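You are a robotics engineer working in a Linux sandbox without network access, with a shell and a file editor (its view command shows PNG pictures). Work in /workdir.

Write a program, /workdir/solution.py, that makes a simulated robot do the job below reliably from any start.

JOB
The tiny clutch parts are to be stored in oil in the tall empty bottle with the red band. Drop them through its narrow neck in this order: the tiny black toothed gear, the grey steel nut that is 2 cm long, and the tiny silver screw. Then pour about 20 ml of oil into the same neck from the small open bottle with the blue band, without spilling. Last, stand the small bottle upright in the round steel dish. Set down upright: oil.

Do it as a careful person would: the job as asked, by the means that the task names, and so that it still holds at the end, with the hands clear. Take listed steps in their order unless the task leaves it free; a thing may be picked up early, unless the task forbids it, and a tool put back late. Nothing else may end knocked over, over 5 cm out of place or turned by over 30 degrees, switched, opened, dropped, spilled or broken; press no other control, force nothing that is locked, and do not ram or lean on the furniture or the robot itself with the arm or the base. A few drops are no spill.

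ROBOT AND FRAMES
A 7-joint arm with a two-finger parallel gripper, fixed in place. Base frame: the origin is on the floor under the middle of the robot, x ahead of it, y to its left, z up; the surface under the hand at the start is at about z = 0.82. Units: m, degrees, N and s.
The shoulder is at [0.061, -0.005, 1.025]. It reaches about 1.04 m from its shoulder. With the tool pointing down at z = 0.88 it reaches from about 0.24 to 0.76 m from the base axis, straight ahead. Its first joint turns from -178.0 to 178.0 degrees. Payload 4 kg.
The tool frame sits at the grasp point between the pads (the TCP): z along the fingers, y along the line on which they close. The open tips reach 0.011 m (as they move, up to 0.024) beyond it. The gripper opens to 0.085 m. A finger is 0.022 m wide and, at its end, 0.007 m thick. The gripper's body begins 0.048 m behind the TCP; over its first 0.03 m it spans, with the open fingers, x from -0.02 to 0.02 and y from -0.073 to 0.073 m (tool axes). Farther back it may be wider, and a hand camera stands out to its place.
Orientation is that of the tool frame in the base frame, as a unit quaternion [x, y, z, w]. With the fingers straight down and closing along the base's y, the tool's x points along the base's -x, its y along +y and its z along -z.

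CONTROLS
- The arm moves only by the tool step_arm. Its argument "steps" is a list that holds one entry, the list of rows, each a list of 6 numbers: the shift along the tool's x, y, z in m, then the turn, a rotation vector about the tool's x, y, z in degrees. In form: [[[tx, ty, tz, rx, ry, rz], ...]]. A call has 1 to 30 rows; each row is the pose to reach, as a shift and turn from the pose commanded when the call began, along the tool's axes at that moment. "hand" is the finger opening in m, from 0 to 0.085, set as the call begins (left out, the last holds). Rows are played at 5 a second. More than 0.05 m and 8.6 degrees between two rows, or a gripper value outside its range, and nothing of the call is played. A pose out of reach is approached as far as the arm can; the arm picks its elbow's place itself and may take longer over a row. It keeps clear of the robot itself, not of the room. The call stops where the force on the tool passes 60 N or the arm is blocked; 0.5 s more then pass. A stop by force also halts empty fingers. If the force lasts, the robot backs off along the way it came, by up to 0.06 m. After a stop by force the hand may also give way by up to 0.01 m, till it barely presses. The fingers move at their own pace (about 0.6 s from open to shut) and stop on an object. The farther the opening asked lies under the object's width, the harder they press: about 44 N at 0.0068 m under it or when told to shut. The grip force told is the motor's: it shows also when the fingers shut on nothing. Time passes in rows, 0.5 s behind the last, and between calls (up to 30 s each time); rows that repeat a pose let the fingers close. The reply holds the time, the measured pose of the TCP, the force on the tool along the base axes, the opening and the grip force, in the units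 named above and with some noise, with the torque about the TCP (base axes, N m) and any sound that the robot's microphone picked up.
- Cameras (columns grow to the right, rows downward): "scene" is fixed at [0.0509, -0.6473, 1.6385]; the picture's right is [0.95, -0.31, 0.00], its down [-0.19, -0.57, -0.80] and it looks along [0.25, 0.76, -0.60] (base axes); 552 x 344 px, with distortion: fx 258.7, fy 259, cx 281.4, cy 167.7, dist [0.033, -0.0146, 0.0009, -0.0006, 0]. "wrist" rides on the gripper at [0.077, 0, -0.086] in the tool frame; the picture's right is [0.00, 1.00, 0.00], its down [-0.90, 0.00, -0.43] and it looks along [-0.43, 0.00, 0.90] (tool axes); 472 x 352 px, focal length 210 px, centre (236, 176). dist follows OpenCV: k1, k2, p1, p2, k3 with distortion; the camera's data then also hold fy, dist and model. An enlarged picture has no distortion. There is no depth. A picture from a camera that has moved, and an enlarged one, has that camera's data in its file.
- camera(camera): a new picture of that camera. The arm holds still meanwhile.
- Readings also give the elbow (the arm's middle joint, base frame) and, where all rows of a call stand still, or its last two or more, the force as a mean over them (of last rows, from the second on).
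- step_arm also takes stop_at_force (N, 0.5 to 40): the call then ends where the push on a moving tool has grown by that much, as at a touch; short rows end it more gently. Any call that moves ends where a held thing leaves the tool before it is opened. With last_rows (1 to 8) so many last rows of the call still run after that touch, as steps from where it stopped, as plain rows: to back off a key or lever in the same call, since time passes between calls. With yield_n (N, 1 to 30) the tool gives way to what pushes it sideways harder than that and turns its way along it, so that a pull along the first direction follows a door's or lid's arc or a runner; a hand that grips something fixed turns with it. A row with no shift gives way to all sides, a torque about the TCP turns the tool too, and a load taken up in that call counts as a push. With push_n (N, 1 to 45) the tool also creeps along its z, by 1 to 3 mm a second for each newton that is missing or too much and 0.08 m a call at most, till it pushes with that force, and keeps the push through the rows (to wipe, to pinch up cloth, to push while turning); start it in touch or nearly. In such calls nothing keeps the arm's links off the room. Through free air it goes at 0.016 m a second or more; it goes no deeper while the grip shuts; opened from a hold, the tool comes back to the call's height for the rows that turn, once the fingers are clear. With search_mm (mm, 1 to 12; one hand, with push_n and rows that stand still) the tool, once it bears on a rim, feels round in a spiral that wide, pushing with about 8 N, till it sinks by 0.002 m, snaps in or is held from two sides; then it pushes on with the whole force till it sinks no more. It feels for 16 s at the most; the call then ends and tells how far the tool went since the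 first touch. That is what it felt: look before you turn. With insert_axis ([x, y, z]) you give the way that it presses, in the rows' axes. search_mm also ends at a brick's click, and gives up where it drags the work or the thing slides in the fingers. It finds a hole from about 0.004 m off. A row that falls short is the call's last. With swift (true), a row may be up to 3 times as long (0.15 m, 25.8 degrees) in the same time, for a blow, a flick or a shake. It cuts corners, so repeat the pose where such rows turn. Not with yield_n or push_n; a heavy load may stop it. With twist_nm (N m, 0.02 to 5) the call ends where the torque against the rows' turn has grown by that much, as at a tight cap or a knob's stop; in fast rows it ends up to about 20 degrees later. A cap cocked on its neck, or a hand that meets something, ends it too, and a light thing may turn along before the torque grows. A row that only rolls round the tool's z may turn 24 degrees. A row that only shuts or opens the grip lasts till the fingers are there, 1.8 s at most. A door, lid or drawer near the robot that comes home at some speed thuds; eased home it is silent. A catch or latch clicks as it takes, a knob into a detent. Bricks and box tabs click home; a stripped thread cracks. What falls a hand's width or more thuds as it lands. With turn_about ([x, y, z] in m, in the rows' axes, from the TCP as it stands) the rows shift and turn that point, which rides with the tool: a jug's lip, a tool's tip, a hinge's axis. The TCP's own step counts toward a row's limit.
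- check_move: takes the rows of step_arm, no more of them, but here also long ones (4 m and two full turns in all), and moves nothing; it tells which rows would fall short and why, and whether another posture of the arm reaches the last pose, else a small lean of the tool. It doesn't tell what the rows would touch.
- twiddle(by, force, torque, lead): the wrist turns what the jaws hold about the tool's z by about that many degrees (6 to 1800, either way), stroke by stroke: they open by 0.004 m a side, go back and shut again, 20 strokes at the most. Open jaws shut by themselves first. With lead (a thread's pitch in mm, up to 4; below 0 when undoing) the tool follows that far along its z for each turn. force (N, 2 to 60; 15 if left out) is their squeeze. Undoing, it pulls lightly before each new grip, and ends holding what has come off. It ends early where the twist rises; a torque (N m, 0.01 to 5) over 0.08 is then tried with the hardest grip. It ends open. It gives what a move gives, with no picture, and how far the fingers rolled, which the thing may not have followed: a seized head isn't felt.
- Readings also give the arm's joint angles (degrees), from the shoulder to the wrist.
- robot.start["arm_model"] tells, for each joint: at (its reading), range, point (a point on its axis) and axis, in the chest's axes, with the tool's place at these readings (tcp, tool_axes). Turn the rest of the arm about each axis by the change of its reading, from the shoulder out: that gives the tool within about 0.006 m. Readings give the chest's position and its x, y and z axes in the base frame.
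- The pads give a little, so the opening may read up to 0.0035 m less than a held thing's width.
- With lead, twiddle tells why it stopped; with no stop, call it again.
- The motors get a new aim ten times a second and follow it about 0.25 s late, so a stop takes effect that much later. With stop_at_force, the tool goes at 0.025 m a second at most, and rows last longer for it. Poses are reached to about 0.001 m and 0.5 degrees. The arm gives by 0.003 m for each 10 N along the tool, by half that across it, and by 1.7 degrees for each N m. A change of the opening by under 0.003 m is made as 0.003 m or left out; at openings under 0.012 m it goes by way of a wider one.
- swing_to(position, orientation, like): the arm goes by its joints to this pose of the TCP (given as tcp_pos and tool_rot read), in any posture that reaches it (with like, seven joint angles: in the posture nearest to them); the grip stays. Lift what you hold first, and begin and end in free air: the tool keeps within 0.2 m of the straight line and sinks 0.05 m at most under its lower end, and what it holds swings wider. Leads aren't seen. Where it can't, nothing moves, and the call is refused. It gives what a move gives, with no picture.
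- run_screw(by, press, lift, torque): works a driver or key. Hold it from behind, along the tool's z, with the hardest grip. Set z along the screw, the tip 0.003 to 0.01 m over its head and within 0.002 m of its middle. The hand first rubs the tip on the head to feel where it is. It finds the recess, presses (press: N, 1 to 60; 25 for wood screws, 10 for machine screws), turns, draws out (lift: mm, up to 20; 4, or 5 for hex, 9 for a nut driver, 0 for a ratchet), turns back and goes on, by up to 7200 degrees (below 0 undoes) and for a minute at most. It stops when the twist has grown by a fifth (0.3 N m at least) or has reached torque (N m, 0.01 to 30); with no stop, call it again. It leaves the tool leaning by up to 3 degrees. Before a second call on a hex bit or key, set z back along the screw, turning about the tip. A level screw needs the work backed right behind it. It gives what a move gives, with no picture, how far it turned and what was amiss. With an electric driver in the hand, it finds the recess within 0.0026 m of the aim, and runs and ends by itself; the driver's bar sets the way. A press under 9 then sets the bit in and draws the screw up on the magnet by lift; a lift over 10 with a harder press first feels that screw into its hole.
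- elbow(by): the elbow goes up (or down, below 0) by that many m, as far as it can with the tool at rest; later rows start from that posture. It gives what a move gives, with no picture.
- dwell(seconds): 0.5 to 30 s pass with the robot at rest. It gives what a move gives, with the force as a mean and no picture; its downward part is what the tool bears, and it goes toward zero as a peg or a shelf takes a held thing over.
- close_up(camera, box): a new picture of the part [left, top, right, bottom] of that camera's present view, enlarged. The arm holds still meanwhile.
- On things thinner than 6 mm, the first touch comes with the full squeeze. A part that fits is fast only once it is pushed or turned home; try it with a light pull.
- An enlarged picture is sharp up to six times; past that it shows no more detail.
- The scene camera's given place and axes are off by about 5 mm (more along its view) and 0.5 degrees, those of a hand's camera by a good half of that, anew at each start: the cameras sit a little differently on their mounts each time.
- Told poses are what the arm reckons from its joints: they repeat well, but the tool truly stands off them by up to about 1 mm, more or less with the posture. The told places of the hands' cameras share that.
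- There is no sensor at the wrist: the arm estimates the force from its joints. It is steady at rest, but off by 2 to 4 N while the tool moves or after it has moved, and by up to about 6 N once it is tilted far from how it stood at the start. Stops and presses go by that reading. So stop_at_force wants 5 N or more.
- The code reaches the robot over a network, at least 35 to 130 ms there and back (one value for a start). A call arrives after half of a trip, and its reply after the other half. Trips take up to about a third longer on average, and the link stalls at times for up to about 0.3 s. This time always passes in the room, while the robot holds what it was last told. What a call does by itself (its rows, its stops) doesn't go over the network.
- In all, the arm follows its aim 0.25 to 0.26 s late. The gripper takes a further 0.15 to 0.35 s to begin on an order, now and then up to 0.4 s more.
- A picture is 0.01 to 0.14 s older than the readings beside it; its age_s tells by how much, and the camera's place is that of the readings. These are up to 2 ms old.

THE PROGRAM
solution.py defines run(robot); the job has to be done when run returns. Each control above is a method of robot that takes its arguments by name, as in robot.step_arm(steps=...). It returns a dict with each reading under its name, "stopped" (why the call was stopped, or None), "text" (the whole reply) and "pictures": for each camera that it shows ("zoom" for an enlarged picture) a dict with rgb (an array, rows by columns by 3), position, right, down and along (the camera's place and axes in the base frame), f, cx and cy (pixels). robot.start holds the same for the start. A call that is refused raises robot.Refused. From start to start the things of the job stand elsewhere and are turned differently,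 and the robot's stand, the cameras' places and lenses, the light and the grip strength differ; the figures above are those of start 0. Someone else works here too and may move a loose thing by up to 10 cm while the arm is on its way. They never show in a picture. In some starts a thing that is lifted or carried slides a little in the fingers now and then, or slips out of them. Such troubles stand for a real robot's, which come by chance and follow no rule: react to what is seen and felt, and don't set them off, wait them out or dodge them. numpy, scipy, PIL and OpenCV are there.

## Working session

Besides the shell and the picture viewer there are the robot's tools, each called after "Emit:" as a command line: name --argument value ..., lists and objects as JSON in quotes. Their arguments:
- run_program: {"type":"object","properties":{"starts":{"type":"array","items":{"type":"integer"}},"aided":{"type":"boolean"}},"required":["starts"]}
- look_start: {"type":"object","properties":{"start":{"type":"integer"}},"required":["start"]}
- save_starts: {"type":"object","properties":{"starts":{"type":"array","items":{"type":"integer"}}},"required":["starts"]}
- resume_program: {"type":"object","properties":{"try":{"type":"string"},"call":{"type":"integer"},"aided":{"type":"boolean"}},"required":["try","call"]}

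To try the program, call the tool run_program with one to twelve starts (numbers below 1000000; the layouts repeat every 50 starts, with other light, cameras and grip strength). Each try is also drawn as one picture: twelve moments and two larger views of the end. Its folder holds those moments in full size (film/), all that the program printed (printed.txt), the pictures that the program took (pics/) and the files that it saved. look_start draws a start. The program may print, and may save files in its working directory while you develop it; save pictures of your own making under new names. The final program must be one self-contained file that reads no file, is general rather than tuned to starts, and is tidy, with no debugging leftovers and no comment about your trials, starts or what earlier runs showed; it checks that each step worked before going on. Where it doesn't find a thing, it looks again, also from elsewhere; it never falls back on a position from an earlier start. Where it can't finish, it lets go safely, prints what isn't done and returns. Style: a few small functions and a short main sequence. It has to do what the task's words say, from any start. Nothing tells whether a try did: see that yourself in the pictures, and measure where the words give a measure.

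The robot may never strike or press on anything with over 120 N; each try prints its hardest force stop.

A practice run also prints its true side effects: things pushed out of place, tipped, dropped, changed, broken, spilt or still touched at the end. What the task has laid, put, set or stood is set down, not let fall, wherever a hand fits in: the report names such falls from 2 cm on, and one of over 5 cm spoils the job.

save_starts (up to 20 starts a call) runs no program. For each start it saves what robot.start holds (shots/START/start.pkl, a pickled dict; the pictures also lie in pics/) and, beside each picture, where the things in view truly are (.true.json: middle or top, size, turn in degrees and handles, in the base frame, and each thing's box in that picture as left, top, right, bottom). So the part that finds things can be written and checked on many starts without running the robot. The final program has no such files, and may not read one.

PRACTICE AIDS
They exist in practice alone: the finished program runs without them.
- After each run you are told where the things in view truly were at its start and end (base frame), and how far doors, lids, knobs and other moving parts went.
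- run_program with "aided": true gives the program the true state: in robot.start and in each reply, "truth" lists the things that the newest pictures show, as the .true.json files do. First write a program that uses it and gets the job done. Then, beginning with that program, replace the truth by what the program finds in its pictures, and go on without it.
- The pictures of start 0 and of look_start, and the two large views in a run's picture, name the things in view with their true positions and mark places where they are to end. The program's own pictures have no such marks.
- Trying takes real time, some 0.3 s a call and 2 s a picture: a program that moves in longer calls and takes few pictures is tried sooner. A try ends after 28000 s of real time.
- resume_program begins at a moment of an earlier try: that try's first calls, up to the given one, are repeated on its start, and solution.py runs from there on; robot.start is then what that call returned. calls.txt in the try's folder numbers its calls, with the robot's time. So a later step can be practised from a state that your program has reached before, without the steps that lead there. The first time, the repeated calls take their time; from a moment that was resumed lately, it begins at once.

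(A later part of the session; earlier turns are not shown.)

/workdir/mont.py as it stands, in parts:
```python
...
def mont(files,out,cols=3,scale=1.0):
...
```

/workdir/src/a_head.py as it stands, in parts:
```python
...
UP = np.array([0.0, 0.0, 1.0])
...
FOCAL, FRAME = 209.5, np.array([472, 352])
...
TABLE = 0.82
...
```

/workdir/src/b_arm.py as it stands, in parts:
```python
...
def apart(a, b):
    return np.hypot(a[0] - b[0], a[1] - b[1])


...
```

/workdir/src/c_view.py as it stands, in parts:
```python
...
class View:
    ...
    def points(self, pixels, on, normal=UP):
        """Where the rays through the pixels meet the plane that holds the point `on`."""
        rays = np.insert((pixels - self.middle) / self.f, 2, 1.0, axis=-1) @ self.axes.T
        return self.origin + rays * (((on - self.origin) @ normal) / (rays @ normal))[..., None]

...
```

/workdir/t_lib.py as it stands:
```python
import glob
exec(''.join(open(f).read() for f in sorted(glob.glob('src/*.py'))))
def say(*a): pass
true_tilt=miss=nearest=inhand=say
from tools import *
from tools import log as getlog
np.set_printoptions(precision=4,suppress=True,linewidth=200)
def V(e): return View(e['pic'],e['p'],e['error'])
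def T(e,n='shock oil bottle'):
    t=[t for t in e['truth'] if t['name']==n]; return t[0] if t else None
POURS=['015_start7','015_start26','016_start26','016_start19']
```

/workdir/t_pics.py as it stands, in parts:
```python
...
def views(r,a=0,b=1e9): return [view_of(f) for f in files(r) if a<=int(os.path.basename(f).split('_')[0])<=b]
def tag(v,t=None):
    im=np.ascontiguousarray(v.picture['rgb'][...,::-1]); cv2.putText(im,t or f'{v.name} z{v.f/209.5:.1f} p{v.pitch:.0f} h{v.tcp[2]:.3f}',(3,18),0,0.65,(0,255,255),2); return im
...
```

View /workdir/m.png

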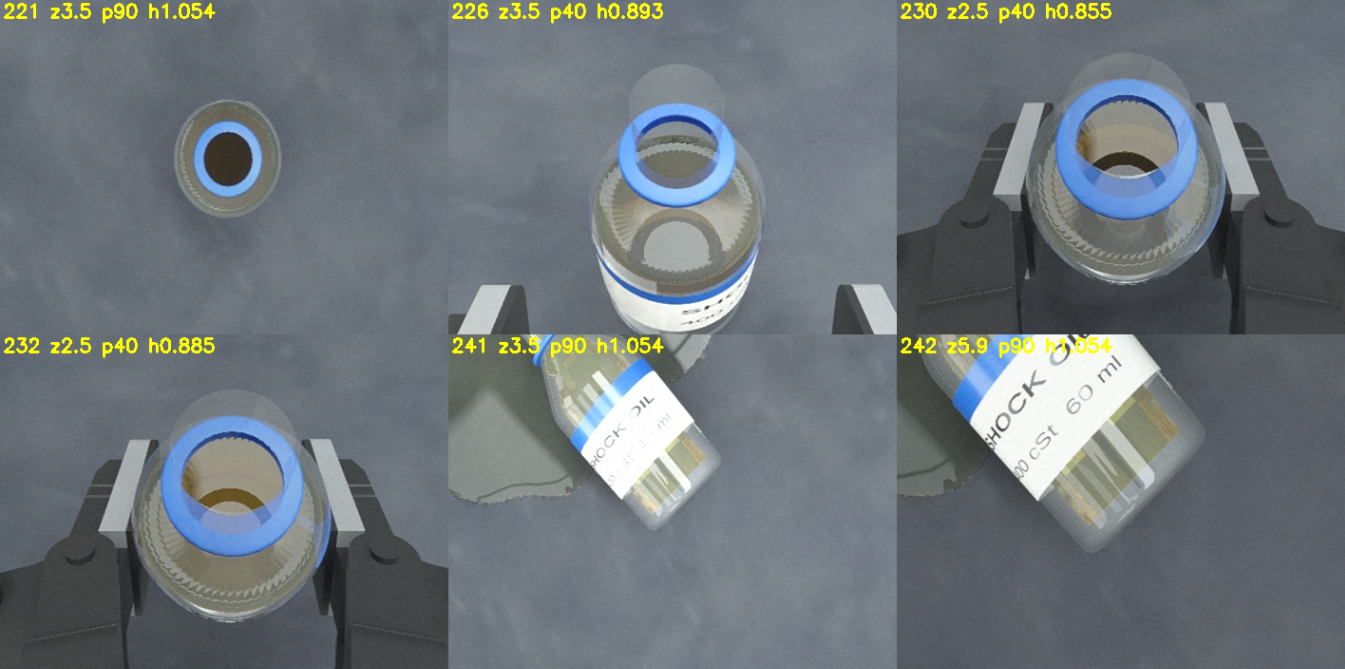

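```bash
cd /workdir && cp solution.py sol_final_v1.py && cat > solution.py <<'E'
def run(robot):
    r=robot.start
    print(r['text'][:900])
    r=robot.camera(camera='wrist')
    print([(t['name'],t['centre'],t.get('tilt')) for t in r.get('truth',[]) if 'bottle' in t['name']])
E
python t_pics.py 034_start36 95 260 | cut -c1-90
```

```text
101 zoom 3.5 pitch 90 tcp [0.339 0.148 1.062] aim [0.281 0.116]
109 zoom 2.5 pitch 90 tcp [0.272 0.113 1.053] aim [0.339 0.147]
111 zoom 2.5 pitch 90 tcp [0.285 0.224 1.053] aim [0.339 0.279]
114 zoom 2.5 pitch 90 tcp [0.264 0.013 1.053] aim [0.339 0.018]
116 zoom 2.5 pitch 90 tcp [0.397 0.122 1.053] aim [0.469 0.147]
118 zoom 2.5 pitch 90 tcp [0.482 0.131 1.054] aim [0.554 0.155]
120 zoom 6.0 pitch 90 tcp [0.505 0.099 1.054] aim [0.58  0.115]
123 zoom 2.5 pitch 90 tcp [0.354 0.124 1.053] aim [0.426 0.153]
125 zoom 2.5 pitch 90 tcp [0.479 0.02  1.053] aim [0.554 0.025]
127 zoom 6.0 pitch 90 tcp [0.505 0.1   1.053] aim [0.58  0.115]
129 zoom 2.5 pitch 90 tcp [0.488 0.246 1.053] aim [0.555 0.282]
132 zoom 6.0 pitch 90 tcp [0.546 0.173 1.053] aim [0.618 0.2  ]
134 zoom 2.5 pitch 90 tcp [0.61  0.135 1.054] aim [0.684 0.155]
136 zoom 6.0 pitch 90 tcp [0.594 0.092 1.054] aim [0.669 0.103]
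138 zoom 5.0 pitch 90 tcp [0.594 0.092 1.053] aim [0.668 0.103]
141 zoom 5.0 pitch 89 tcp [0.578 0.186 1.054] aim [0.668 0.106]
143 zoom 5.0 pitch 90 tcp [ 0.61  -0.004  1.054] aim [0.669 0.103]
153 zoom 3.5 pitch 90 tcp [0.335 0.145 1.061] aim [0.284 0.119]
161 zoom 2.5 pitch 90 tcp [0.272 0.111 1.053] aim [0.339 0.148]
163 zoom 2.5 pitch 90 tcp [0.285 0.224 1.054] aim [0.338 0.279]
165 zoom 2.5 pitch 90 tcp [0.262 0.013 1.054] aim [0.338 0.017]
167 zoom 2.5 pitch 90 tcp [0.398 0.122 1.053] aim [0.47  0.148]
169 zoom 2.5 pitch 90 tcp [0.593 0.09  1.053] aim [0.668 0.104]
172 zoom 6.0 pitch 90 tcp [0.616 0.03  1.054] aim [0.693 0.035]
174 zoom 6.0 pitch 90 tcp [0.506 0.1   1.054] aim [0.581 0.116]
176 zoom 3.5 pitch 90 tcp [0.272 0.111 1.053] aim [0.339 0.148]
178 zoom 3.5 pitch 90 tcp [0.308 0.005 1.053] aim [0.384 0.006]
180 zoom 5.0 pitch 90 tcp [0.507 0.099 1.053] aim [0.581 0.116]
183 zoom 5.0 pitch 90 tcp [0.487 0.192 1.054] aim [0.582 0.117]
185 zoom 5.0 pitch 90 tcp [0.529 0.008 1.053] aim [0.581 0.118]
192 zoom 2.5 pitch 90 tcp [0.506 0.1   1.053] aim [0.581 0.118]
194 zoom 6.0 pitch 90 tcp [0.507 0.1   1.054] aim [0.58  0.117]
196 zoom 3.5 pitch 90 tcp [0.272 0.112 1.053] aim [0.34  0.151]
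199 zoom 3.5 pitch 90 tcp [0.307 0.005 1.053] aim [0.384 0.006]
201 zoom 5.0 pitch 90 tcp [0.506 0.1   1.053] aim [0.581 0.118]
203 zoom 5.0 pitch 90 tcp [0.487 0.192 1.054] aim [0.581 0.118]
205 zoom 5.0 pitch 90 tcp [0.528 0.008 1.053] aim [0.58  0.117]
212 zoom 2.5 pitch 90 tcp [0.507 0.1   1.053] aim [0.58  0.118]
214 zoom 6.0 pitch 90 tcp [0.506 0.1   1.053] aim [0.58  0.117]
217 zoom 3.5 pitch 90 tcp [0.272 0.112 1.054] aim [0.34  0.148]
219 zoom 3.5 pitch 90 tcp [0.309 0.005 1.053] aim [0.384 0.007]
221 zoom 5.0 pitch 90 tcp [0.506 0.099 1.053] aim [0.58  0.116]
223 zoom 5.0 pitch 90 tcp [0.487 0.192 1.054] aim [0.581 0.116]
225 zoom 5.0 pitch 90 tcp [0.528 0.008 1.052] aim [0.581 0.118]
232 zoom 2.5 pitch 90 tcp [0.507 0.101 1.053] aim [0.581 0.117]
234 zoom 6.0 pitch 90 tcp [0.506 0.099 1.053] aim [0.58  0.116]
236 zoom 3.5 pitch 90 tcp [0.273 0.113 1.054] aim [0.34  0.148]
239 zoom 3.5 pitch 90 tcp [0.308 0.004 1.054] aim [0.384 0.006]
241 zoom 5.0 pitch 90 tcp [0.506 0.101 1.054] aim [0.58  0.117]
243 zoom 5.0 pitch 90 tcp [0.487 0.192 1.053] aim [0.58  0.116]
245 zoom 5.0 pitch 90 tcp [0.528 0.008 1.053] aim [0.581 0.119]
252 zoom 2.5 pitch 90 tcp [0.507 0.1   1.053] aim [0.581 0.116]
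254 zoom 6.0 pitch 90 tcp [0.506 0.1   1.053] aim [0.581 0.116]
256 zoom 2.5 pitch 90 tcp [0.377 0.094 1.053] aim [0.452 0.117]
258 zoom 2.5 pitch 90 tcp [ 0.505 -0.012  1.053] aim [ 0.581 -0.013]
260 zoom 6.0 pitch 90 tcp [0.506 0.1   1.054] aim [0.579 0.118]
```

Emit:
resume_program --try "034_start40" --call 197 --aided true

```text
start 40: the program ran to its end; ended at 355 s after 1 calls; force stops 0; side effects: oil bottle tipped; spilled 18 ml or g; oil bottle was dropped, not set down; something was spilt; picture: runs/035_start40/film.png
truly, at the start (base frame, m): fuel bottle middle [0.333, 0.001, 0.904], turned 151.0 degrees; clutch nut middle [0.619, 0.154, 0.83], turned -80.0 degrees; shock oil bottle middle [0.391, 0.444, 0.864], turned -26.0 degrees; steel parts dish middle [0.525, -0.233, 0.832], turned 84.0 degrees
truly, at the end (base frame, m): fuel bottle middle [0.333, 0.001, 0.904], turned 151.0 degrees; shock oil bottle middle [0.389, 0.483, 0.839], turned 6.0 degrees; steel parts dish middle [0.525, -0.233, 0.832], turned 84.0 degrees; front foam wheel middle [0.566, 0.273, 0.85], turned -57.0 degrees; front left steering knuckle middle [0.574, 0.278, 0.85], turned to -0.0 degrees (shut -18.0, open 18.0); front left suspension arm middle [0.602, 0.289, 0.841], turned to -0.0 degrees (shut 0.0, open 4.0); front left tie rod middle [0.62, 0.268, 0.849], turned to 0.0 degrees (shut -20.0, open 20.0); front right suspension arm middle [0.675, 0.336, 0.841], turned to -0.0 degrees (shut 0.0, open 4.0); front right steering knuckle middle [0.693, 0.356, 0.85], turned to -0.0 degrees (shut -18.0, open 18.0); front belt pulley middle [0.621, 0.237, 0.842], turned to 1.4 degrees (shut 0.0, open 360.0); front foam wheel middle [0.701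, 0.361, 0.85], turned -57.0 degrees; exhaust coupler middle [0.605, 0.215, 0.833], turned -90.0 degrees; front right tie rod middle [0.688, 0.313, 0.849], turned to 0.0 degrees (shut -20.0, open 20.0); small cross wrench middle [0.725, 0.416, 0.862], turned -137.0 degrees; exhaust coupler middle [0.618, 0.2, 0.833], turned -90.0 degrees; tank lid middle [0.701, 0.245, 0.877], turned to -0.0 degrees (shut 0.0, open 85.0)
truly, parts that move: front left steering knuckle turns from -18 (shut) to 18 (open) degrees: -0 at the start, -0 to -0 on the way, -0 at the end; front belt pulley turns from 0 (shut) to 360 (open) degrees: 1.4 at the start, 1.4 to 1.4 on the way, 1.4 at the end; front left tie rod turns from -20 (shut) to 20 (open) degrees: 0 at the start, 0 to 0 on the way, 0 at the end; front left suspension arm turns from 0 (shut) to 4 (open) degrees: -0 at the start, -0 to -0 on the way, -0 at the end; rear belt pulley turns from 0 (shut) to 360 (open) degrees: 1.9 at the start, 1.9 to 1.9 on the way, 1.9 at the end; rear left suspension arm turns from 0 (shut) to 4 (open) degrees: -0 at the start, -0 to -0 on the way, -0 at the end; brake lever turns from 0 (shut) to 25 (open) degrees: -0 at the start, -0 to -0 on the way, -0 at the end; tank lid turns from 0 (shut) to 85 (open) degrees: -0 at the start, -0 to -0 on the way, -0 at the end
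clock: 354.5
tcp_pos: [0.3913, 0.4465, 1.0559]
tool_rot: [0.907, -0.016, 0.421, 0.005]
wrist_force: [0.8, -0.8, -1.5]
ft_torque: [0.01, -0.17, 0.35]
width: 0.0265
finger_force: 0.1
joint angles: [78.8, 26.1, 1.1, 91.7, 55.5, 64.7, -106.3]
elbow: [0.101, 0.1809, 1.4028]
joints allow a turn about the tool's z of: [70.0, -290.0]
chest position: [-0.0001, -0.0, 1.0248]
chest axes: [[1.0, 0.0, 0.0], [0.0, 1.0, 0.0], [0.0, 0.0, 1.0]]
heard: thud
stopped in row 9: the held thing left the tool; the commanded pose is now the measured one
[('fuel bottle', [0.333, 0.001, 0.904], 0), ('shock oil bottle', [0.389, 0.483, 0.839], 90)]
```

```bash
cd /workdir && cat > solution.py <<'E'
import numpy as np
from scipy.spatial.transform import Rotation as Rot
def run(robot):
    r=robot.camera(camera='wrist')
    print([(t['centre'],t.get('tilt')) for t in r.get('truth',[]) if 'oil bottle' in t['name']])
    r=robot.dwell(seconds=0.5)
    for k in range(7):
        d=Rot.from_quat(r['tool_rot']).inv().apply([0,0,0.025]).tolist()
        r=robot.step_arm(steps=[[d+[0,0,0]]*2])
        c=robot.camera(camera='wrist')
        print(r['clock'],r['tcp_pos'][2],r['width'],r['finger_force'],r['stopped'],[(t['centre'],t.get('tilt')) for t in c.get('truth',[]) if 'oil bottle' in t['name']])
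E
sed -n 150,200p runs/034_start36/calls.txt | tr '\n' ';'; python - <<'E'
from t_pics import *
V_=[v for v in views('034_start36',170,256) if v.f>1000]
mont([tag(v) for v in V_][:16],'m.png',4,0.7)
E
```

```text
150 234.5 s step_arm;151 234.6 s close_up;152 236.9 s step_arm;153 237.0 s close_up;154 239.3 s step_arm;155 239.4 s close_up;156 241.5 s step_arm;157 246.8 s step_arm;158 251.6 s step_arm;159 253.6 s step_arm;160 257.1 s step_arm;161 257.1 s close_up;162 259.6 s step_arm;163 259.7 s close_up;164 262.5 s step_arm;165 262.6 s close_up;166 265.0 s step_arm;167 265.0 s close_up;168 267.4 s step_arm;169 267.5 s close_up;170 269.9 s step_arm;171 269.9 s close_up;172 272.3 s step_arm;173 272.3 s close_up;174 274.0 s step_arm;175 279.4 s step_arm;176 284.1 s step_arm;177 286.1 s step_arm;178 289.7 s step_arm;179 289.8 s close_up;180 292.2 s step_arm;181 292.2 s close_up;182 295.1 s step_arm;183 295.3 s close_up;184 297.7 s step_arm;185 297.7 s close_up;186 300.1 s step_arm;187 300.2 s close_up;188 302.6 s step_arm;189 302.6 s close_up;190 305.0 s step_arm;191 305.0 s close_up;192 306.7 s step_arm;193 312.0 s step_arm;194 317.0 s step_arm;195 318.9 s step_arm;196 322.5 s step_arm;197 322.5 s close_up;198 325.0 s step_arm;199 325.0 s close_up;200 327.9 s step_arm;
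```

Emit:
resume_program --try "034_start40" --call 196 --aided true

```text
start 40: the program ran to its end; ended at 362 s after 16 calls; force stops 0; side effects: oil bottle is still touched; picture: runs/036_start40/film.png
truly, at the start (base frame, m): fuel bottle middle [0.333, 0.001, 0.904], turned 151.0 degrees; clutch nut middle [0.619, 0.154, 0.83], turned -80.0 degrees; shock oil bottle middle [0.391, 0.444, 0.864], turned -26.0 degrees; steel parts dish middle [0.525, -0.233, 0.832], turned 84.0 degrees
truly, at the end (base frame, m): fuel bottle middle [0.333, 0.001, 0.904], turned 151.0 degrees; shock oil bottle middle [0.389, 0.445, 1.038], turned -17.0 degrees; steel parts dish middle [0.525, -0.233, 0.832], turned 84.0 degrees; front foam wheel middle [0.566, 0.273, 0.85], turned -57.0 degrees; front left steering knuckle middle [0.574, 0.278, 0.85], turned to -0.0 degrees (shut -18.0, open 18.0); front left suspension arm middle [0.602, 0.289, 0.841], turned to -0.0 degrees (shut 0.0, open 4.0); front left tie rod middle [0.62, 0.268, 0.849], turned to 0.0 degrees (shut -20.0, open 20.0); front right suspension arm middle [0.675, 0.336, 0.841], turned to -0.0 degrees (shut 0.0, open 4.0); front right steering knuckle middle [0.693, 0.356, 0.85], turned to -0.0 degrees (shut -18.0, open 18.0); front belt pulley middle [0.621, 0.237, 0.842], turned to 1.4 degrees (shut 0.0, open 360.0); front foam wheel middle [0.701, 0.361, 0.85], turned -57.0 degrees; exhaust coupler middle [0.605, 0.215, 0.833], turned -90.0 degrees; front right tie rod middle [0.688, 0.313, 0.849], turned to 0.0 degrees (shut -20.0, open 20.0); small cross wrench middle [0.725, 0.416, 0.862], turned -137.0 degrees; exhaust coupler middle [0.618, 0.2, 0.833], turned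 -90.0 degrees; tank lid middle [0.701, 0.245, 0.877], turned to -0.0 degrees (shut 0.0, open 85.0)
truly, parts that move: front left steering knuckle turns from -18 (shut) to 18 (open) degrees: -0 at the start, -0 to -0 on the way, -0 at the end; front belt pulley turns from 0 (shut) to 360 (open) degrees: 1.4 at the start, 1.4 to 1.4 on the way, 1.4 at the end; front left tie rod turns from -20 (shut) to 20 (open) degrees: 0 at the start, 0 to 0 on the way, 0 at the end; front left suspension arm turns from 0 (shut) to 4 (open) degrees: -0 at the start, -0 to -0 on the way, -0 at the end; rear belt pulley turns from 0 (shut) to 360 (open) degrees: 1.9 at the start, 1.9 to 1.9 on the way, 1.9 at the end; rear left suspension arm turns from 0 (shut) to 4 (open) degrees: -0 at the start, -0 to -0 on the way, -0 at the end; brake lever turns from 0 (shut) to 25 (open) degrees: -0 at the start, -0 to -0 on the way, -0 at the end; tank lid turns from 0 (shut) to 85 (open) degrees: -0 at the start, -0 to -0 on the way, -0 at the end
[([0.393, 0.445, 0.894], 0)]
354.6 0.9103 0.0377 23.7 None [([0.393, 0.445, 0.919], 0)]
355.8 0.9352 0.0377 23.8 None [([0.393, 0.445, 0.944], 0)]
356.9 0.9605 0.0372 23.3 None [([0.392, 0.445, 0.969], 0)]
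358.1 0.9851 0.0364 23.2 None [([0.391, 0.445, 0.966], 0)]
359.4 1.0096 0.0364 23.6 None [([0.392, 0.445, 0.99], 0)]
360.7 1.0349 0.0364 23.2 None [([0.391, 0.445, 1.016], 0)]
361.8 1.0602 0.0364 24.1 None [([0.389, 0.445, 1.038], 5)]
```

View /workdir/m.png

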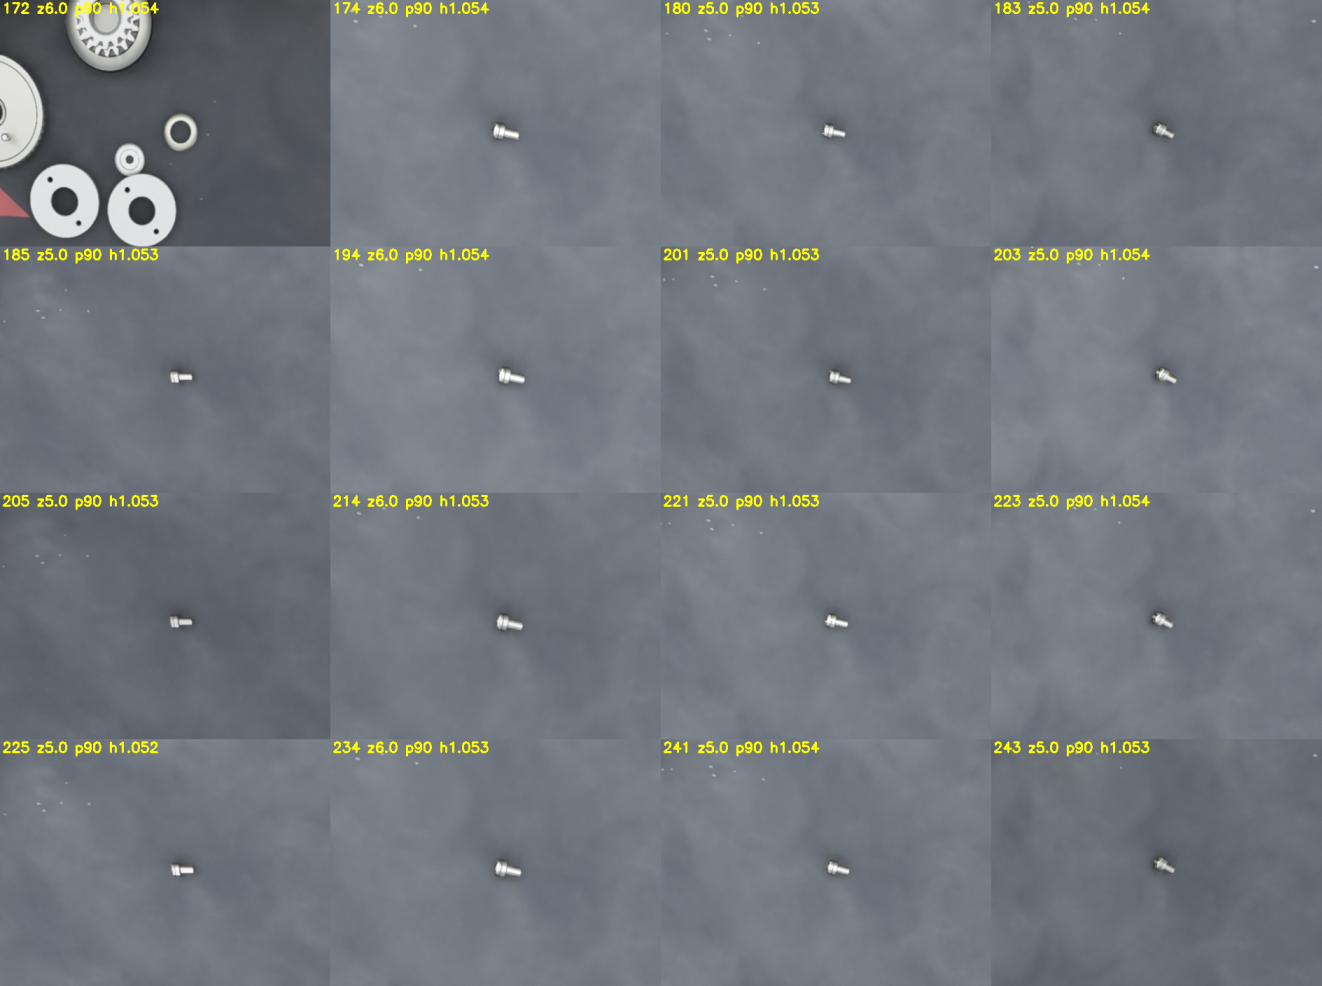

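```bash
cd /workdir; cat > solution.py <<'E'
def run(robot):
    r=robot.start
    print(r['text'][:900])
    r=robot.dwell(seconds=1)
    print(r['text'][:300])
    r=robot.close_up(camera='wrist',box=[150,120,320,247])
    print([(t['name'],t['centre'],t.get('tilt')) for t in r.get('truth',[]) if 'screw' in t['name']])
E
python t_pics.py 034_start35 60 290 | cut -c1-90
```

```text
060 zoom 6.0 pitch 90 tcp [0.198 0.037 1.053] aim [0.273 0.056]
062 zoom 6.0 pitch 90 tcp [ 0.195 -0.034  1.053] aim [ 0.269 -0.053]
064 zoom 2.5 pitch 90 tcp [ 0.397 -0.106  1.053] aim [ 0.469 -0.131]
067 zoom 2.5 pitch 90 tcp [0.397 0.108 1.055] aim [0.469 0.132]
069 zoom 2.5 pitch 89 tcp [0.523 0.001 1.053] aim [0.6 0. ]
072 zoom 2.5 pitch 90 tcp [ 0.27  -0.095  1.054] aim [ 0.339 -0.131]
074 zoom 6.0 pitch 90 tcp [ 0.232 -0.049  1.054] aim [ 0.305 -0.071]
077 zoom 6.0 pitch 90 tcp [ 0.206 -0.101  1.053] aim [ 0.27  -0.143]
079 zoom 2.5 pitch 90 tcp [0.271 0.098 1.053] aim [0.34  0.129]
082 zoom 6.0 pitch 90 tcp [0.209 0.104 1.053] aim [0.273 0.148]
084 zoom 2.5 pitch 90 tcp [ 0.526 -0.111  1.054] aim [ 0.601 -0.129]
087 zoom 2.5 pitch 90 tcp [0.525 0.113 1.052] aim [0.601 0.13 ]
089 zoom 6.0 pitch 90 tcp [0.556 0.146 1.054] aim [0.629 0.168]
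092 zoom 2.5 pitch 90 tcp [ 0.407 -0.219  1.054] aim [ 0.47  -0.259]
094 zoom 2.5 pitch 90 tcp [0.404 0.219 1.053] aim [0.47 0.26]
097 zoom 2.5 pitch 90 tcp [0.654 0.002 1.054] aim [0.73  0.002]
099 zoom 6.0 pitch 90 tcp [0.665 0.075 1.053] aim [0.742 0.084]
102 zoom 2.5 pitch 90 tcp [ 0.285 -0.209  1.052] aim [ 0.34  -0.259]
104 zoom 2.5 pitch 90 tcp [0.284 0.209 1.053] aim [0.34 0.26]
107 zoom 2.5 pitch 90 tcp [ 0.531 -0.226  1.053] aim [ 0.599 -0.259]
109 zoom 2.5 pitch 90 tcp [0.53  0.228 1.052] aim [0.6  0.26]
111 zoom 6.0 pitch 90 tcp [0.556 0.146 1.052] aim [0.629 0.168]
114 zoom 2.5 pitch 90 tcp [ 0.654 -0.115  1.053] aim [ 0.729 -0.13 ]
116 zoom 6.0 pitch 90 tcp [ 0.596 -0.225  1.054] aim [ 0.666 -0.255]
118 zoom 2.5 pitch 90 tcp [0.654 0.116 1.052] aim [0.729 0.129]
121 zoom 6.0 pitch 90 tcp [0.629 0.124 1.054] aim [0.704 0.14 ]
123 zoom 3.5 pitch 90 tcp [0.464 0.143 1.054] aim [0.537 0.168]
125 zoom 5.0 pitch 90 tcp [0.628 0.123 1.053] aim [0.704 0.14 ]
127 zoom 5.0 pitch 90 tcp [0.609 0.219 1.053] aim [0.704 0.139]
130 zoom 5.0 pitch 90 tcp [0.65  0.029 1.053] aim [0.703 0.14 ]
139 zoom 3.5 pitch 90 tcp [0.531 0.166 1.062] aim [0.478 0.148]
147 zoom 2.5 pitch 90 tcp [0.465 0.143 1.052] aim [0.537 0.168]
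150 zoom 2.5 pitch 90 tcp [0.338 0.135 1.053] aim [0.406 0.169]
152 zoom 2.5 pitch 90 tcp [0.461 0.033 1.054] aim [0.537 0.038]
154 zoom 2.5 pitch 90 tcp [0.471 0.259 1.053] aim [0.537 0.298]
156 zoom 2.5 pitch 90 tcp [0.593 0.148 1.053] aim [0.667 0.169]
158 zoom 6.0 pitch 90 tcp [0.555 0.147 1.054] aim [0.629 0.167]
161 zoom 2.5 pitch 90 tcp [0.629 0.123 1.053] aim [0.704 0.139]
163 zoom 6.0 pitch 90 tcp [0.643 0.138 1.053] aim [0.717 0.155]
165 zoom 3.5 pitch 90 tcp [0.465 0.143 1.053] aim [0.538 0.168]
167 zoom 5.0 pitch 90 tcp [0.643 0.138 1.053] aim [0.718 0.154]
169 zoom 5.0 pitch 90 tcp [0.623 0.233 1.053] aim [0.717 0.154]
172 zoom 5.0 pitch 90 tcp [0.667 0.043 1.054] aim [0.719 0.155]
181 zoom 3.5 pitch 90 tcp [0.532 0.168 1.062] aim [0.477 0.146]
189 zoom 2.5 pitch 90 tcp [0.464 0.143 1.053] aim [0.536 0.168]
191 zoom 2.5 pitch 90 tcp [0.338 0.136 1.054] aim [0.407 0.167]
193 zoom 2.5 pitch 90 tcp [0.46  0.032 1.053] aim [0.537 0.039]
195 zoom 2.5 pitch 90 tcp [0.471 0.258 1.054] aim [0.538 0.298]
198 zoom 2.5 pitch 90 tcp [0.593 0.148 1.053] aim [0.666 0.169]
200 zoom 6.0 pitch 90 tcp [0.555 0.146 1.054] aim [0.628 0.168]
202 zoom 2.5 pitch 90 tcp [0.644 0.138 1.053] aim [0.718 0.154]
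204 zoom 6.0 pitch 89 tcp [0.665 0.076 1.054] aim [0.741 0.087]
206 zoom 6.0 pitch 90 tcp [0.556 0.146 1.054] aim [0.63  0.166]
208 zoom 3.5 pitch 90 tcp [0.465 0.143 1.053] aim [0.537 0.168]
211 zoom 5.0 pitch 90 tcp [0.556 0.146 1.053] aim [0.629 0.168]
213 zoom 5.0 pitch 90 tcp [0.53  0.239 1.053] aim [0.629 0.168]
215 zoom 5.0 pitch 90 tcp [0.585 0.055 1.053] aim [0.628 0.169]
224 zoom 2.5 pitch 90 tcp [0.562 0.147 1.053] aim [0.636 0.168]
226 zoom 6.0 pitch 90 tcp [0.557 0.146 1.053] aim [0.63  0.167]
228 zoom 3.5 pitch 89 tcp [0.464 0.143 1.053] aim [0.537 0.169]
230 zoom 5.0 pitch 90 tcp [0.555 0.146 1.053] aim [0.629 0.168]
233 zoom 5.0 pitch 90 tcp [0.531 0.239 1.053] aim [0.63  0.166]
235 zoom 5.0 pitch 90 tcp [0.584 0.054 1.053] aim [0.629 0.167]
244 zoom 2.5 pitch 90 tcp [0.561 0.147 1.053] aim [0.634 0.167]
246 zoom 6.0 pitch 90 tcp [0.557 0.145 1.053] aim [0.63  0.166]
248 zoom 3.5 pitch 90 tcp [0.464 0.144 1.053] aim [0.537 0.169]
250 zoom 5.0 pitch 90 tcp [0.556 0.145 1.053] aim [0.63  0.165]
252 zoom 5.0 pitch 90 tcp [0.53  0.237 1.053] aim [0.629 0.166]
254 zoom 5.0 pitch 90 tcp [0.584 0.053 1.054] aim [0.629 0.166]
263 zoom 2.5 pitch 90 tcp [0.562 0.147 1.053] aim [0.635 0.168]
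265 zoom 6.0 pitch 90 tcp [0.556 0.141 1.054] aim [0.629 0.161]
268 zoom 3.5 pitch 90 tcp [0.464 0.143 1.053] aim [0.537 0.168]
270 zoom 5.0 pitch 90 tcp [0.556 0.14  1.053] aim [0.629 0.161]
272 zoom 5.0 pitch 90 tcp [0.531 0.234 1.053] aim [0.63  0.159]
274 zoom 5.0 pitch 90 tcp [0.582 0.048 1.054] aim [0.629 0.162]
283 zoom 2.5 pitch 90 tcp [0.561 0.142 1.053] aim [0.636 0.161]
285 zoom 6.0 pitch 90 tcp [0.556 0.139 1.053] aim [0.631 0.157]
287 zoom 3.5 pitch 89 tcp [0.464 0.143 1.053] aim [0.537 0.172]
289 zoom 5.0 pitch 90 tcp [0.556 0.138 1.053] aim [0.629 0.158]
```

Emit:
resume_program --try "034_start36" --call 176 --aided true

```text
start 36: the program ran to its end; ended at 286 s after 2 calls; force stops 0; side effects: none; picture: runs/037_start36/film.png
truly, at the start (base frame, m): fuel bottle middle [0.339, 0.148, 0.904], turned -48.0 degrees; shock oil bottle middle [0.384, 0.007, 0.864], turned 139.0 degrees; steel parts dish middle [0.549, -0.17, 0.832], turned 140.0 degrees
truly, at the end (base frame, m): fuel bottle middle [0.34, 0.149, 0.904], turned -48.0 degrees; clutch screw middle [0.58, 0.116, 0.822], turned -90.0 degrees; shock oil bottle middle [0.384, 0.007, 0.864], turned 139.0 degrees; steel parts dish middle [0.549, -0.17, 0.832], turned 140.0 degrees; exhaust coupler middle [0.655, 0.165, 0.833], turned -90.0 degrees; exhaust coupler middle [0.667, 0.15, 0.833], turned -90.0 degrees; clutch shoe middle [0.669, 0.073, 0.822], turned -54.0 degrees; exhaust coupler middle [0.681, 0.133, 0.833], turned -90.0 degrees; wheel nut middle [0.608, 0.218, 0.85], turned -57.0 degrees; front foam wheel middle [0.616, 0.223, 0.85], turned -57.0 degrees; front left axle middle [0.616, 0.223, 0.85], turned to -1.0 degrees (shut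 0.0, open 360.0); front belt pulley middle [0.671, 0.187, 0.842], turned to 1.4 degrees (shut 0.0, open 360.0); clutch shoe middle [0.667, 0.046, 0.822], turned -51.0 degrees; flywheel middle [0.695, 0.097, 0.826], turned -54.0 degrees; front left tie rod middle [0.67, 0.218, 0.849], turned to 0.0 degrees (shut -20.0, open 20.0); front left suspension arm middle [0.652, 0.239, 0.841], turned to -0.0 degrees (shut 0.0, open 4.0)
truly, parts that move: front left suspension arm turns from 0 (shut) to 4 (open) degrees: -0 at the start, -0 to -0 on the way, -0 at the end; front belt pulley turns from 0 (shut) to 360 (open) degrees: 1.4 at the start, 1.4 to 1.4 on the way, 1.4 at the end; tank lid turns from 0 (shut) to 85 (open) degrees: -0 at the start, -0 to -0 on the way, -0 at the end; rear belt pulley turns from 0 (shut) to 360 (open) degrees: 1.9 at the start, 1.9 to 1.9 on the way, 1.9 at the end; rear left suspension arm turns from 0 (shut) to 4 (open) degrees: -0 at the start, -0 to -0 on the way, -0 at the end; brake lever turns from 0 (shut) to 25 (open) degrees: -0 at the start, -0 to -0 on the way, -0 at the end; front right suspension arm turns from 0 (shut) to 4 (open) degrees: -0 at the start, -0 to -0 on the way, -0 at the end; front right steering knuckle turns from -18 (shut) to 18 (open) degrees: -0 at the start, -0 to -0 on the way, -0 at the end
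clock: 284.1
tcp_pos: [0.5809, 0.1179, 0.8454]
tool_rot: [0.693, 0.721, 0.0, 0.001]
wrist_force: [-1.4, 1.7, 3.9]
ft_torque: [-0.33, -0.18, -0.01]
width: 0.0148
finger_force: 0.1
joint angles: [1.8, 43.4, -19.0, 83.8, 15.8, 55.4, 67.4]
elbow: [0.3479, 0.003, 1.332]
joints allow a turn about the tool's z of: [300.0, -140.0]
chest position: [-0.0001, -0.0, 1.0247]
chest axes: [[1.0, 0.0, 0.0001], [0.0, 1.0, 0.0], [-0.0001, 0.0, 1.0]]
clock: 285.7
tcp_pos: [0.5809, 0.1179, 0.8454]
tool_rot: [0.693, 0.721, 0.0, 0.001]
wrist_force: [-1.4, 1.4, 3.8]
mean force: [-1.5, 1.51, 3.79]
ft_torque: [-0.29, -0.18, 0.0]
width: 0.0148
finger_force: 0.1
joint angles: [1.8, 43.4, -19.0, 83.8, 15.8, 55.4, 67.4]
elbow: [0.3479, 0.003, 1.332]
chest
[('clutch screw', [0.58, 0.116, 0.822], 12)]
```

```bash
cd /workdir && python t_pics.py 034_start35 286 2000 > /tmp/l35.txt; wc -l /tmp/l35.txt; awk '{ if (NR>1 && $1-p>5) print prev "  ->  " $0; p=$1+0; prev=$0 }' /tmp/l35.txt | cut -c1-170; sed -n 174,262p runs/034_start35/calls.txt | awk '{printf "%s %s %s; ",$1,$2,substr($4,1,2)}'; python - <<'E'
from t_pics import *
V_=[v for v in views('034_start35',200,2000) if v.f>1200 and apart(v.points(FRAME/2,TABLE*UP),[0.63,0.16])<0.03]
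print([v.name for v in V_])
mont([tag(v) for v in V_][:16],'m.png',4,0.7)
E
```

```text
344 /tmp/l35.txt
293 zoom 5.0 pitch 90 tcp [0.584 0.046 1.052] aim [0.63 0.16]  ->  304 zoom 2.5 pitch 89 tcp [0.556 0.132 1.053] aim [0.63  0.152]
315 zoom 5.0 pitch 90 tcp [0.583 0.047 1.054] aim [0.63 0.16]  ->  324 zoom 2.5 pitch 90 tcp [0.556 0.135 1.053] aim [0.631 0.154]
334 zoom 5.0 pitch 90 tcp [0.583 0.046 1.054] aim [0.629 0.159]  ->  343 zoom 2.5 pitch 90 tcp [0.556 0.134 1.053] aim [0.63  0.154]
490 zoom 5.0 pitch 90 tcp [0.584 0.047 1.053] aim [0.631 0.16 ]  ->  498 zoom 2.5 pitch 90 tcp [0.558 0.133 1.053] aim [0.631 0.151]
509 zoom 5.0 pitch 90 tcp [0.584 0.048 1.054] aim [0.632 0.161]  ->  517 zoom 2.5 pitch 90 tcp [0.56  0.137 1.053] aim [0.633 0.156]
527 zoom 5.0 pitch 90 tcp [0.584 0.047 1.053] aim [0.631 0.161]  ->  536 zoom 2.5 pitch 90 tcp [0.558 0.136 1.052] aim [0.632 0.154]
546 zoom 5.0 pitch 90 tcp [0.587 0.048 1.052] aim [0.632 0.162]  ->  555 zoom 2.5 pitch 90 tcp [0.56  0.134 1.053] aim [0.633 0.155]
956 zoom 5.0 pitch 90 tcp [0.583 0.05  1.054] aim [0.63  0.161]  ->  966 zoom 2.5 pitch 90 tcp [0.557 0.138 1.053] aim [0.631 0.158]
976 zoom 5.0 pitch 90 tcp [0.583 0.051 1.052] aim [0.629 0.166]  ->  985 zoom 3.5 pitch 90 tcp [0.54  0.17  1.062] aim [0.471 0.144]
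985 zoom 3.5 pitch 90 tcp [0.54  0.17  1.062] aim [0.471 0.144]  ->  992 zoom 2.5 pitch 90 tcp [0.464 0.143 1.053] aim [0.536 0.169]
1107 zoom 2.5 pitch 39 tcp [ 0.598 -0.286  0.871] aim [ 0.601 -0.305]  ->  1113 zoom 3.5 pitch 90 tcp [ 0.53  -0.249  1.053] aim [ 0.597 -0.287]
174 283.8 cl; 175 286.3 st; 176 286.3 cl; 177 288.8 st; 178 288.8 cl; 179 291.2 st; 180 291.2 cl; 181 293.6 st; 182 293.7 cl; 183 295.9 st; 184 298.9 st; 185 303.9 st; 186 310.3 st; 187 312.9 st; 188 314.8 st; 189 317.2 st; 190 317.3 cl; 191 319.7 st; 192 319.8 cl; 193 322.3 st; 194 322.3 cl; 195 324.8 st; 196 324.9 cl; 197 327.2 st; 198 327.3 cl; 199 329.6 st; 200 329.7 cl; 201 331.6 st; 202 334.6 st; 203 339.5 st; 204 345.9 st; 205 346.9 st; 206 348.8 st; 207 351.2 st; 208 351.2 cl; 209 353.9 st; 210 353.9 cl; 211 356.4 st; 212 356.4 cl; 213 358.9 st; 214 358.9 cl; 215 361.3 st; 216 361.4 cl; 217 363.8 st; 218 363.8 cl; 219 365.9 st; 220 368.9 st; 221 373.6 st; 222 375.8 st; 223 378.1 st; 224 380.1 st; 225 382.5 st; 226 382.5 cl; 227 385.0 st; 228 385.1 cl; 229 387.6 st; 230 387.6 cl; 231 390.1 st; 232 390.1 cl; 233 392.5 st; 234 392.5 cl; 235 394.9 st; 236 395.0 cl; 237 396.8 st; 238 399.7 st; 239 404.5 st; 240 406.9 st; 241 409.2 st; 242 411.2 st; 243 413.6 st; 244 413.6 cl; 245 416.1 st; 246 416.2 cl; 247 418.6 st; 248 418.7 cl; 249 421.1 st; 250 421.2 cl; 251 423.5 st; 252 423.6 cl; 253 426.0 st; 254 426.0 cl; 255 427.8 st; 256 433.2 st; 257 437.9 st; 258 439.9 st; 259 441.8 st; 260 443.9 st; 261 444.8 st; 262 447.6 sw; ['200', '206', '226', '246', '265', '285', '306', '326', '345', '353', '481', '500', '519', '538', '557', '567', '737', '758', '948', '968']
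```

View /workdir/m.png

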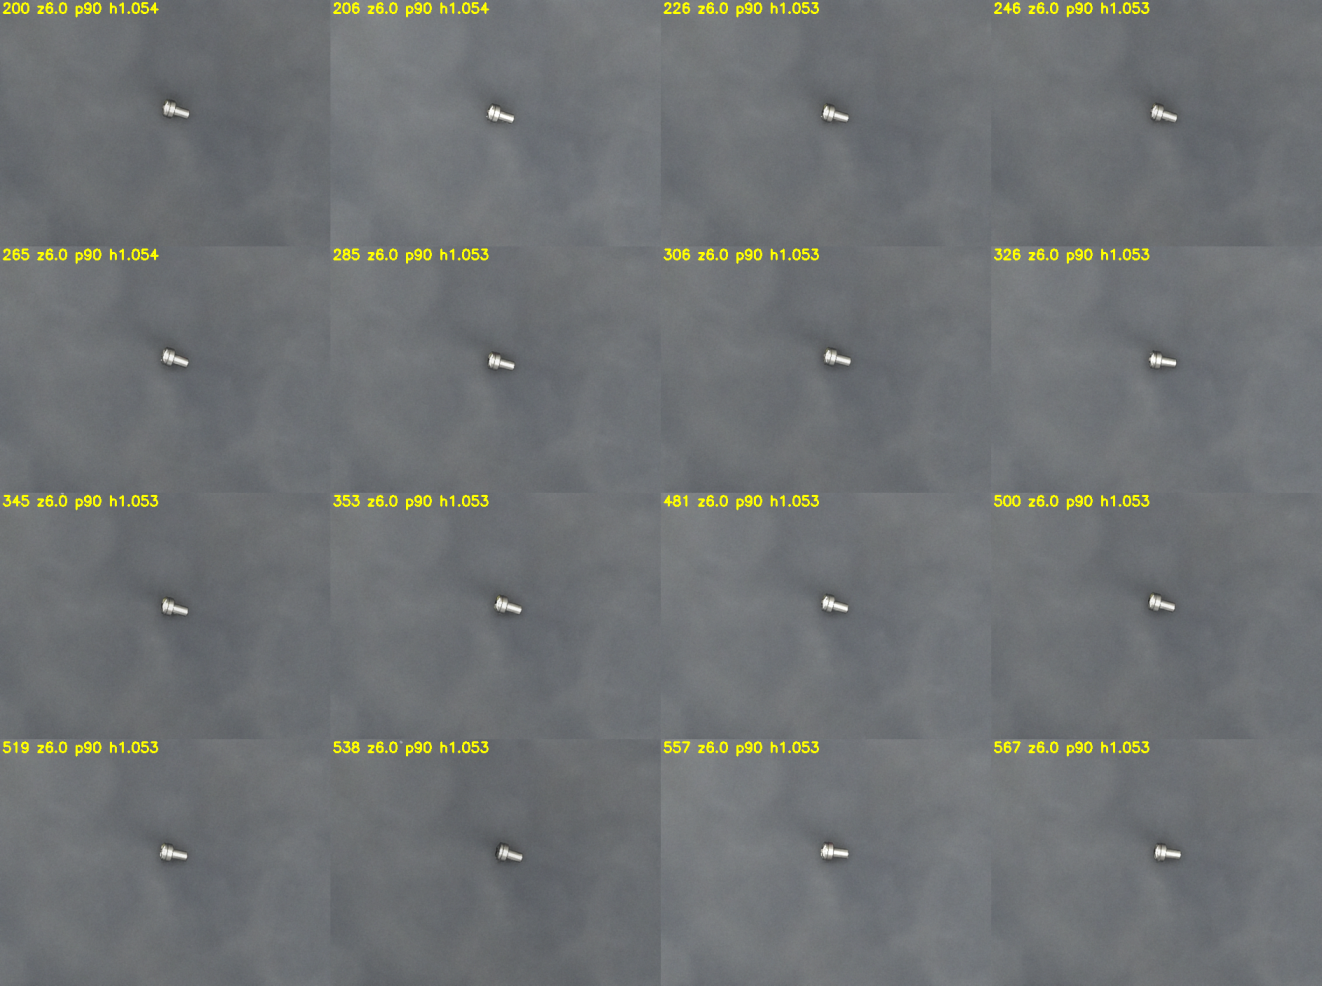

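```bash
cd /workdir && cat > solution.py <<'E'
import numpy as np
def show(tag,r): print(tag,r['clock'],r['tcp_pos'],r['wrist_force'],r['width'],r['finger_force'],r['stopped'],r['joint angles'])
def run(robot):
    r=robot.start; show('start',r)
    r=robot.step_arm(steps=[[[0.0]*6]*5],hand=0.0); show('shut',r)
    r=robot.close_up(camera='wrist',box=[190,200,282,269])
    print([(t['name'],t['centre'],t.get('tilt')) for t in r.get('truth',[]) if 'screw' in t['name']])
E
```

```text
(no output)
```

Emit:
resume_program --try "034_start35" --call 186 --aided true

```text
start 35: the program ran to its end; ended at 312 s after 2 calls; force stops 0; side effects: clutch screw is still touched; picture: runs/038_start35/film.png
truly, at the start (base frame, m): fuel bottle middle [0.537, 0.168, 0.904], turned 129.0 degrees; shock oil bottle middle [0.358, 0.393, 0.864], turned 16.0 degrees; steel parts dish middle [0.598, -0.287, 0.832], turned 78.0 degrees; front foam wheel middle [0.666, 0.273, 0.85], turned -57.0 degrees
truly, at the end (base frame, m): pinion gear middle [0.537, 0.168, 0.828], turned -60.0 degrees; fuel bottle middle [0.537, 0.168, 0.904], turned 129.0 degrees; clutch nut middle [0.546, 0.161, 0.834], turned -11.0 degrees; clutch screw middle [0.63, 0.166, 0.822], turned -90.0 degrees; steel parts dish middle [0.598, -0.287, 0.832], turned 78.0 degrees; exhaust coupler middle [0.705, 0.215, 0.833], turned -90.0 degrees; exhaust coupler middle [0.718, 0.2, 0.833], turned -90.0 degrees; exhaust coupler middle [0.731, 0.183, 0.833], turned -90.0 degrees; clutch shoe middle [0.719, 0.122, 0.822], turned -54.0 degrees; front foam wheel middle [0.666, 0.273, 0.85], turned -57.0 degrees; front belt pulley middle [0.721, 0.237, 0.842], turned to 1.4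 degrees (shut 0.0, open 360.0); clutch shoe middle [0.717, 0.096, 0.822], turned -51.0 degrees; flywheel middle [0.745, 0.146, 0.826], turned -54.0 degrees; front left steering knuckle middle [0.674, 0.278, 0.85], turned to -0.0 degrees (shut -18.0, open 18.0); cup washer middle [0.733, 0.101, 0.821], turned -90.0 degrees; front left tie rod middle [0.72, 0.268, 0.849], turned to 0.0 degrees (shut -20.0, open 20.0)
truly, parts that move: front belt pulley turns from 0 (shut) to 360 (open) degrees: 1.4 at the start, 1.4 to 1.4 on the way, 1.4 at the end; front left suspension arm turns from 0 (shut) to 4 (open) degrees: -0 at the start, -0 to -0 on the way, -0 at the end; tank lid turns from 0 (shut) to 85 (open) degrees: -0 at the start, -0 to -0 on the way, -0 at the end; rear belt pulley turns from 0 (shut) to 360 (open) degrees: 1.9 at the start, 1.9 to 1.9 on the way, 1.9 at the end; rear left suspension arm turns from 0 (shut) to 4 (open) degrees: -0 at the start, -0 to -0 on the way, -0 at the end; bench scale tare button slides from 0 (shut) to 2 (open) mm: -0 at the start, -0 to -0 on the way, -0 at the end; front right suspension arm turns from 0 (shut) to 4 (open) degrees: -0 at the start, -0 to -0 on the way, -0 at the end; sanding arm turns from 0 (shut) to 18 (open) degrees: -0 at the start, -0 to -0 on the way, -0 at the end
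start 310.3 [0.6353, 0.1676, 0.8467] [-0.8, -0.2, 5.6] 0.0053 4.7 None [6.6, 53.2, -20.7, 63.1, 16.7, 69.1, -24.0]
shut 311.8 [0.6353, 0.1676, 0.8467] [-0.9, -0.2, 5.5] 0.0053 4.9 None [6.6, 53.2, -20.7, 63.1, 16.7, 69.1, -24.0]
[('clutch screw', [0.63, 0.166, 0.822], 17)]
```

Emit:
resume_program --try "034_start35" --call 221 --aided true

```text
start 35: the program ran to its end; ended at 376 s after 2 calls; force stops 0; side effects: clutch screw is still touched; picture: runs/039_start35/film.png
truly, at the start (base frame, m): fuel bottle middle [0.537, 0.168, 0.904], turned 129.0 degrees; shock oil bottle middle [0.358, 0.393, 0.864], turned 16.0 degrees; steel parts dish middle [0.598, -0.287, 0.832], turned 78.0 degrees; front foam wheel middle [0.666, 0.273, 0.85], turned -57.0 degrees
truly, at the end (base frame, m): pinion gear middle [0.537, 0.168, 0.828], turned -60.0 degrees; fuel bottle middle [0.537, 0.168, 0.904], turned 129.0 degrees; steel parts dish middle [0.598, -0.287, 0.832], turned 78.0 degrees; exhaust coupler middle [0.705, 0.215, 0.833], turned -90.0 degrees; exhaust coupler middle [0.718, 0.2, 0.833], turned -90.0 degrees; exhaust coupler middle [0.731, 0.183, 0.833], turned -90.0 degrees; clutch shoe middle [0.719, 0.122, 0.822], turned -54.0 degrees; front foam wheel middle [0.666, 0.273, 0.85], turned -57.0 degrees; front belt pulley middle [0.721, 0.237, 0.842], turned to 1.4 degrees (shut 0.0, open 360.0); clutch shoe middle [0.717, 0.096, 0.822], turned -51.0 degrees; flywheel middle [0.745, 0.146, 0.826], turned -54.0 degrees; front left steering knuckle middle [0.674, 0.278, 0.85], turned to -0.0 degrees (shut -18.0, open 18.0); cup washer middle [0.733, 0.101, 0.821], turned -90.0 degrees; front left tie rod middle [0.72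, 0.268, 0.849], turned to 0.0 degrees (shut -20.0, open 20.0); front left suspension arm middle [0.702, 0.289, 0.841], turned to -0.0 degrees (shut 0.0, open 4.0); battery box lid middle [0.768, 0.21, 0.86], turned -57.0 degrees
truly, parts that move: front belt pulley turns from 0 (shut) to 360 (open) degrees: 1.4 at the start, 1.4 to 1.4 on the way, 1.4 at the end; front left steering knuckle turns from -18 (shut) to 18 (open) degrees: -0 at the start, -0 to -0 on the way, -0 at the end; front left tie rod turns from -20 (shut) to 20 (open) degrees: 0 at the start, 0 to 0 on the way, 0 at the end; front left suspension arm turns from 0 (shut) to 4 (open) degrees: -0 at the start, -0 to -0 on the way, -0 at the end
start 373.6 [0.6349, 0.166, 0.8448] [-0.1, -0.4, 3.0] 0.0149 0.0 None [7.3, 52.8, -17.9, 63.5, 13.8, 68.3, -26.2]
shut 375.8 [0.6359, 0.1673, 0.848] [1.1, 0.5, 6.6] 0.0 25.9 None [7.5, 52.9, -17.9, 62.6, 13.8, 69.2, -26.2]
[('clutch screw', [0.63, 0.162, 0.822], 0)]
```

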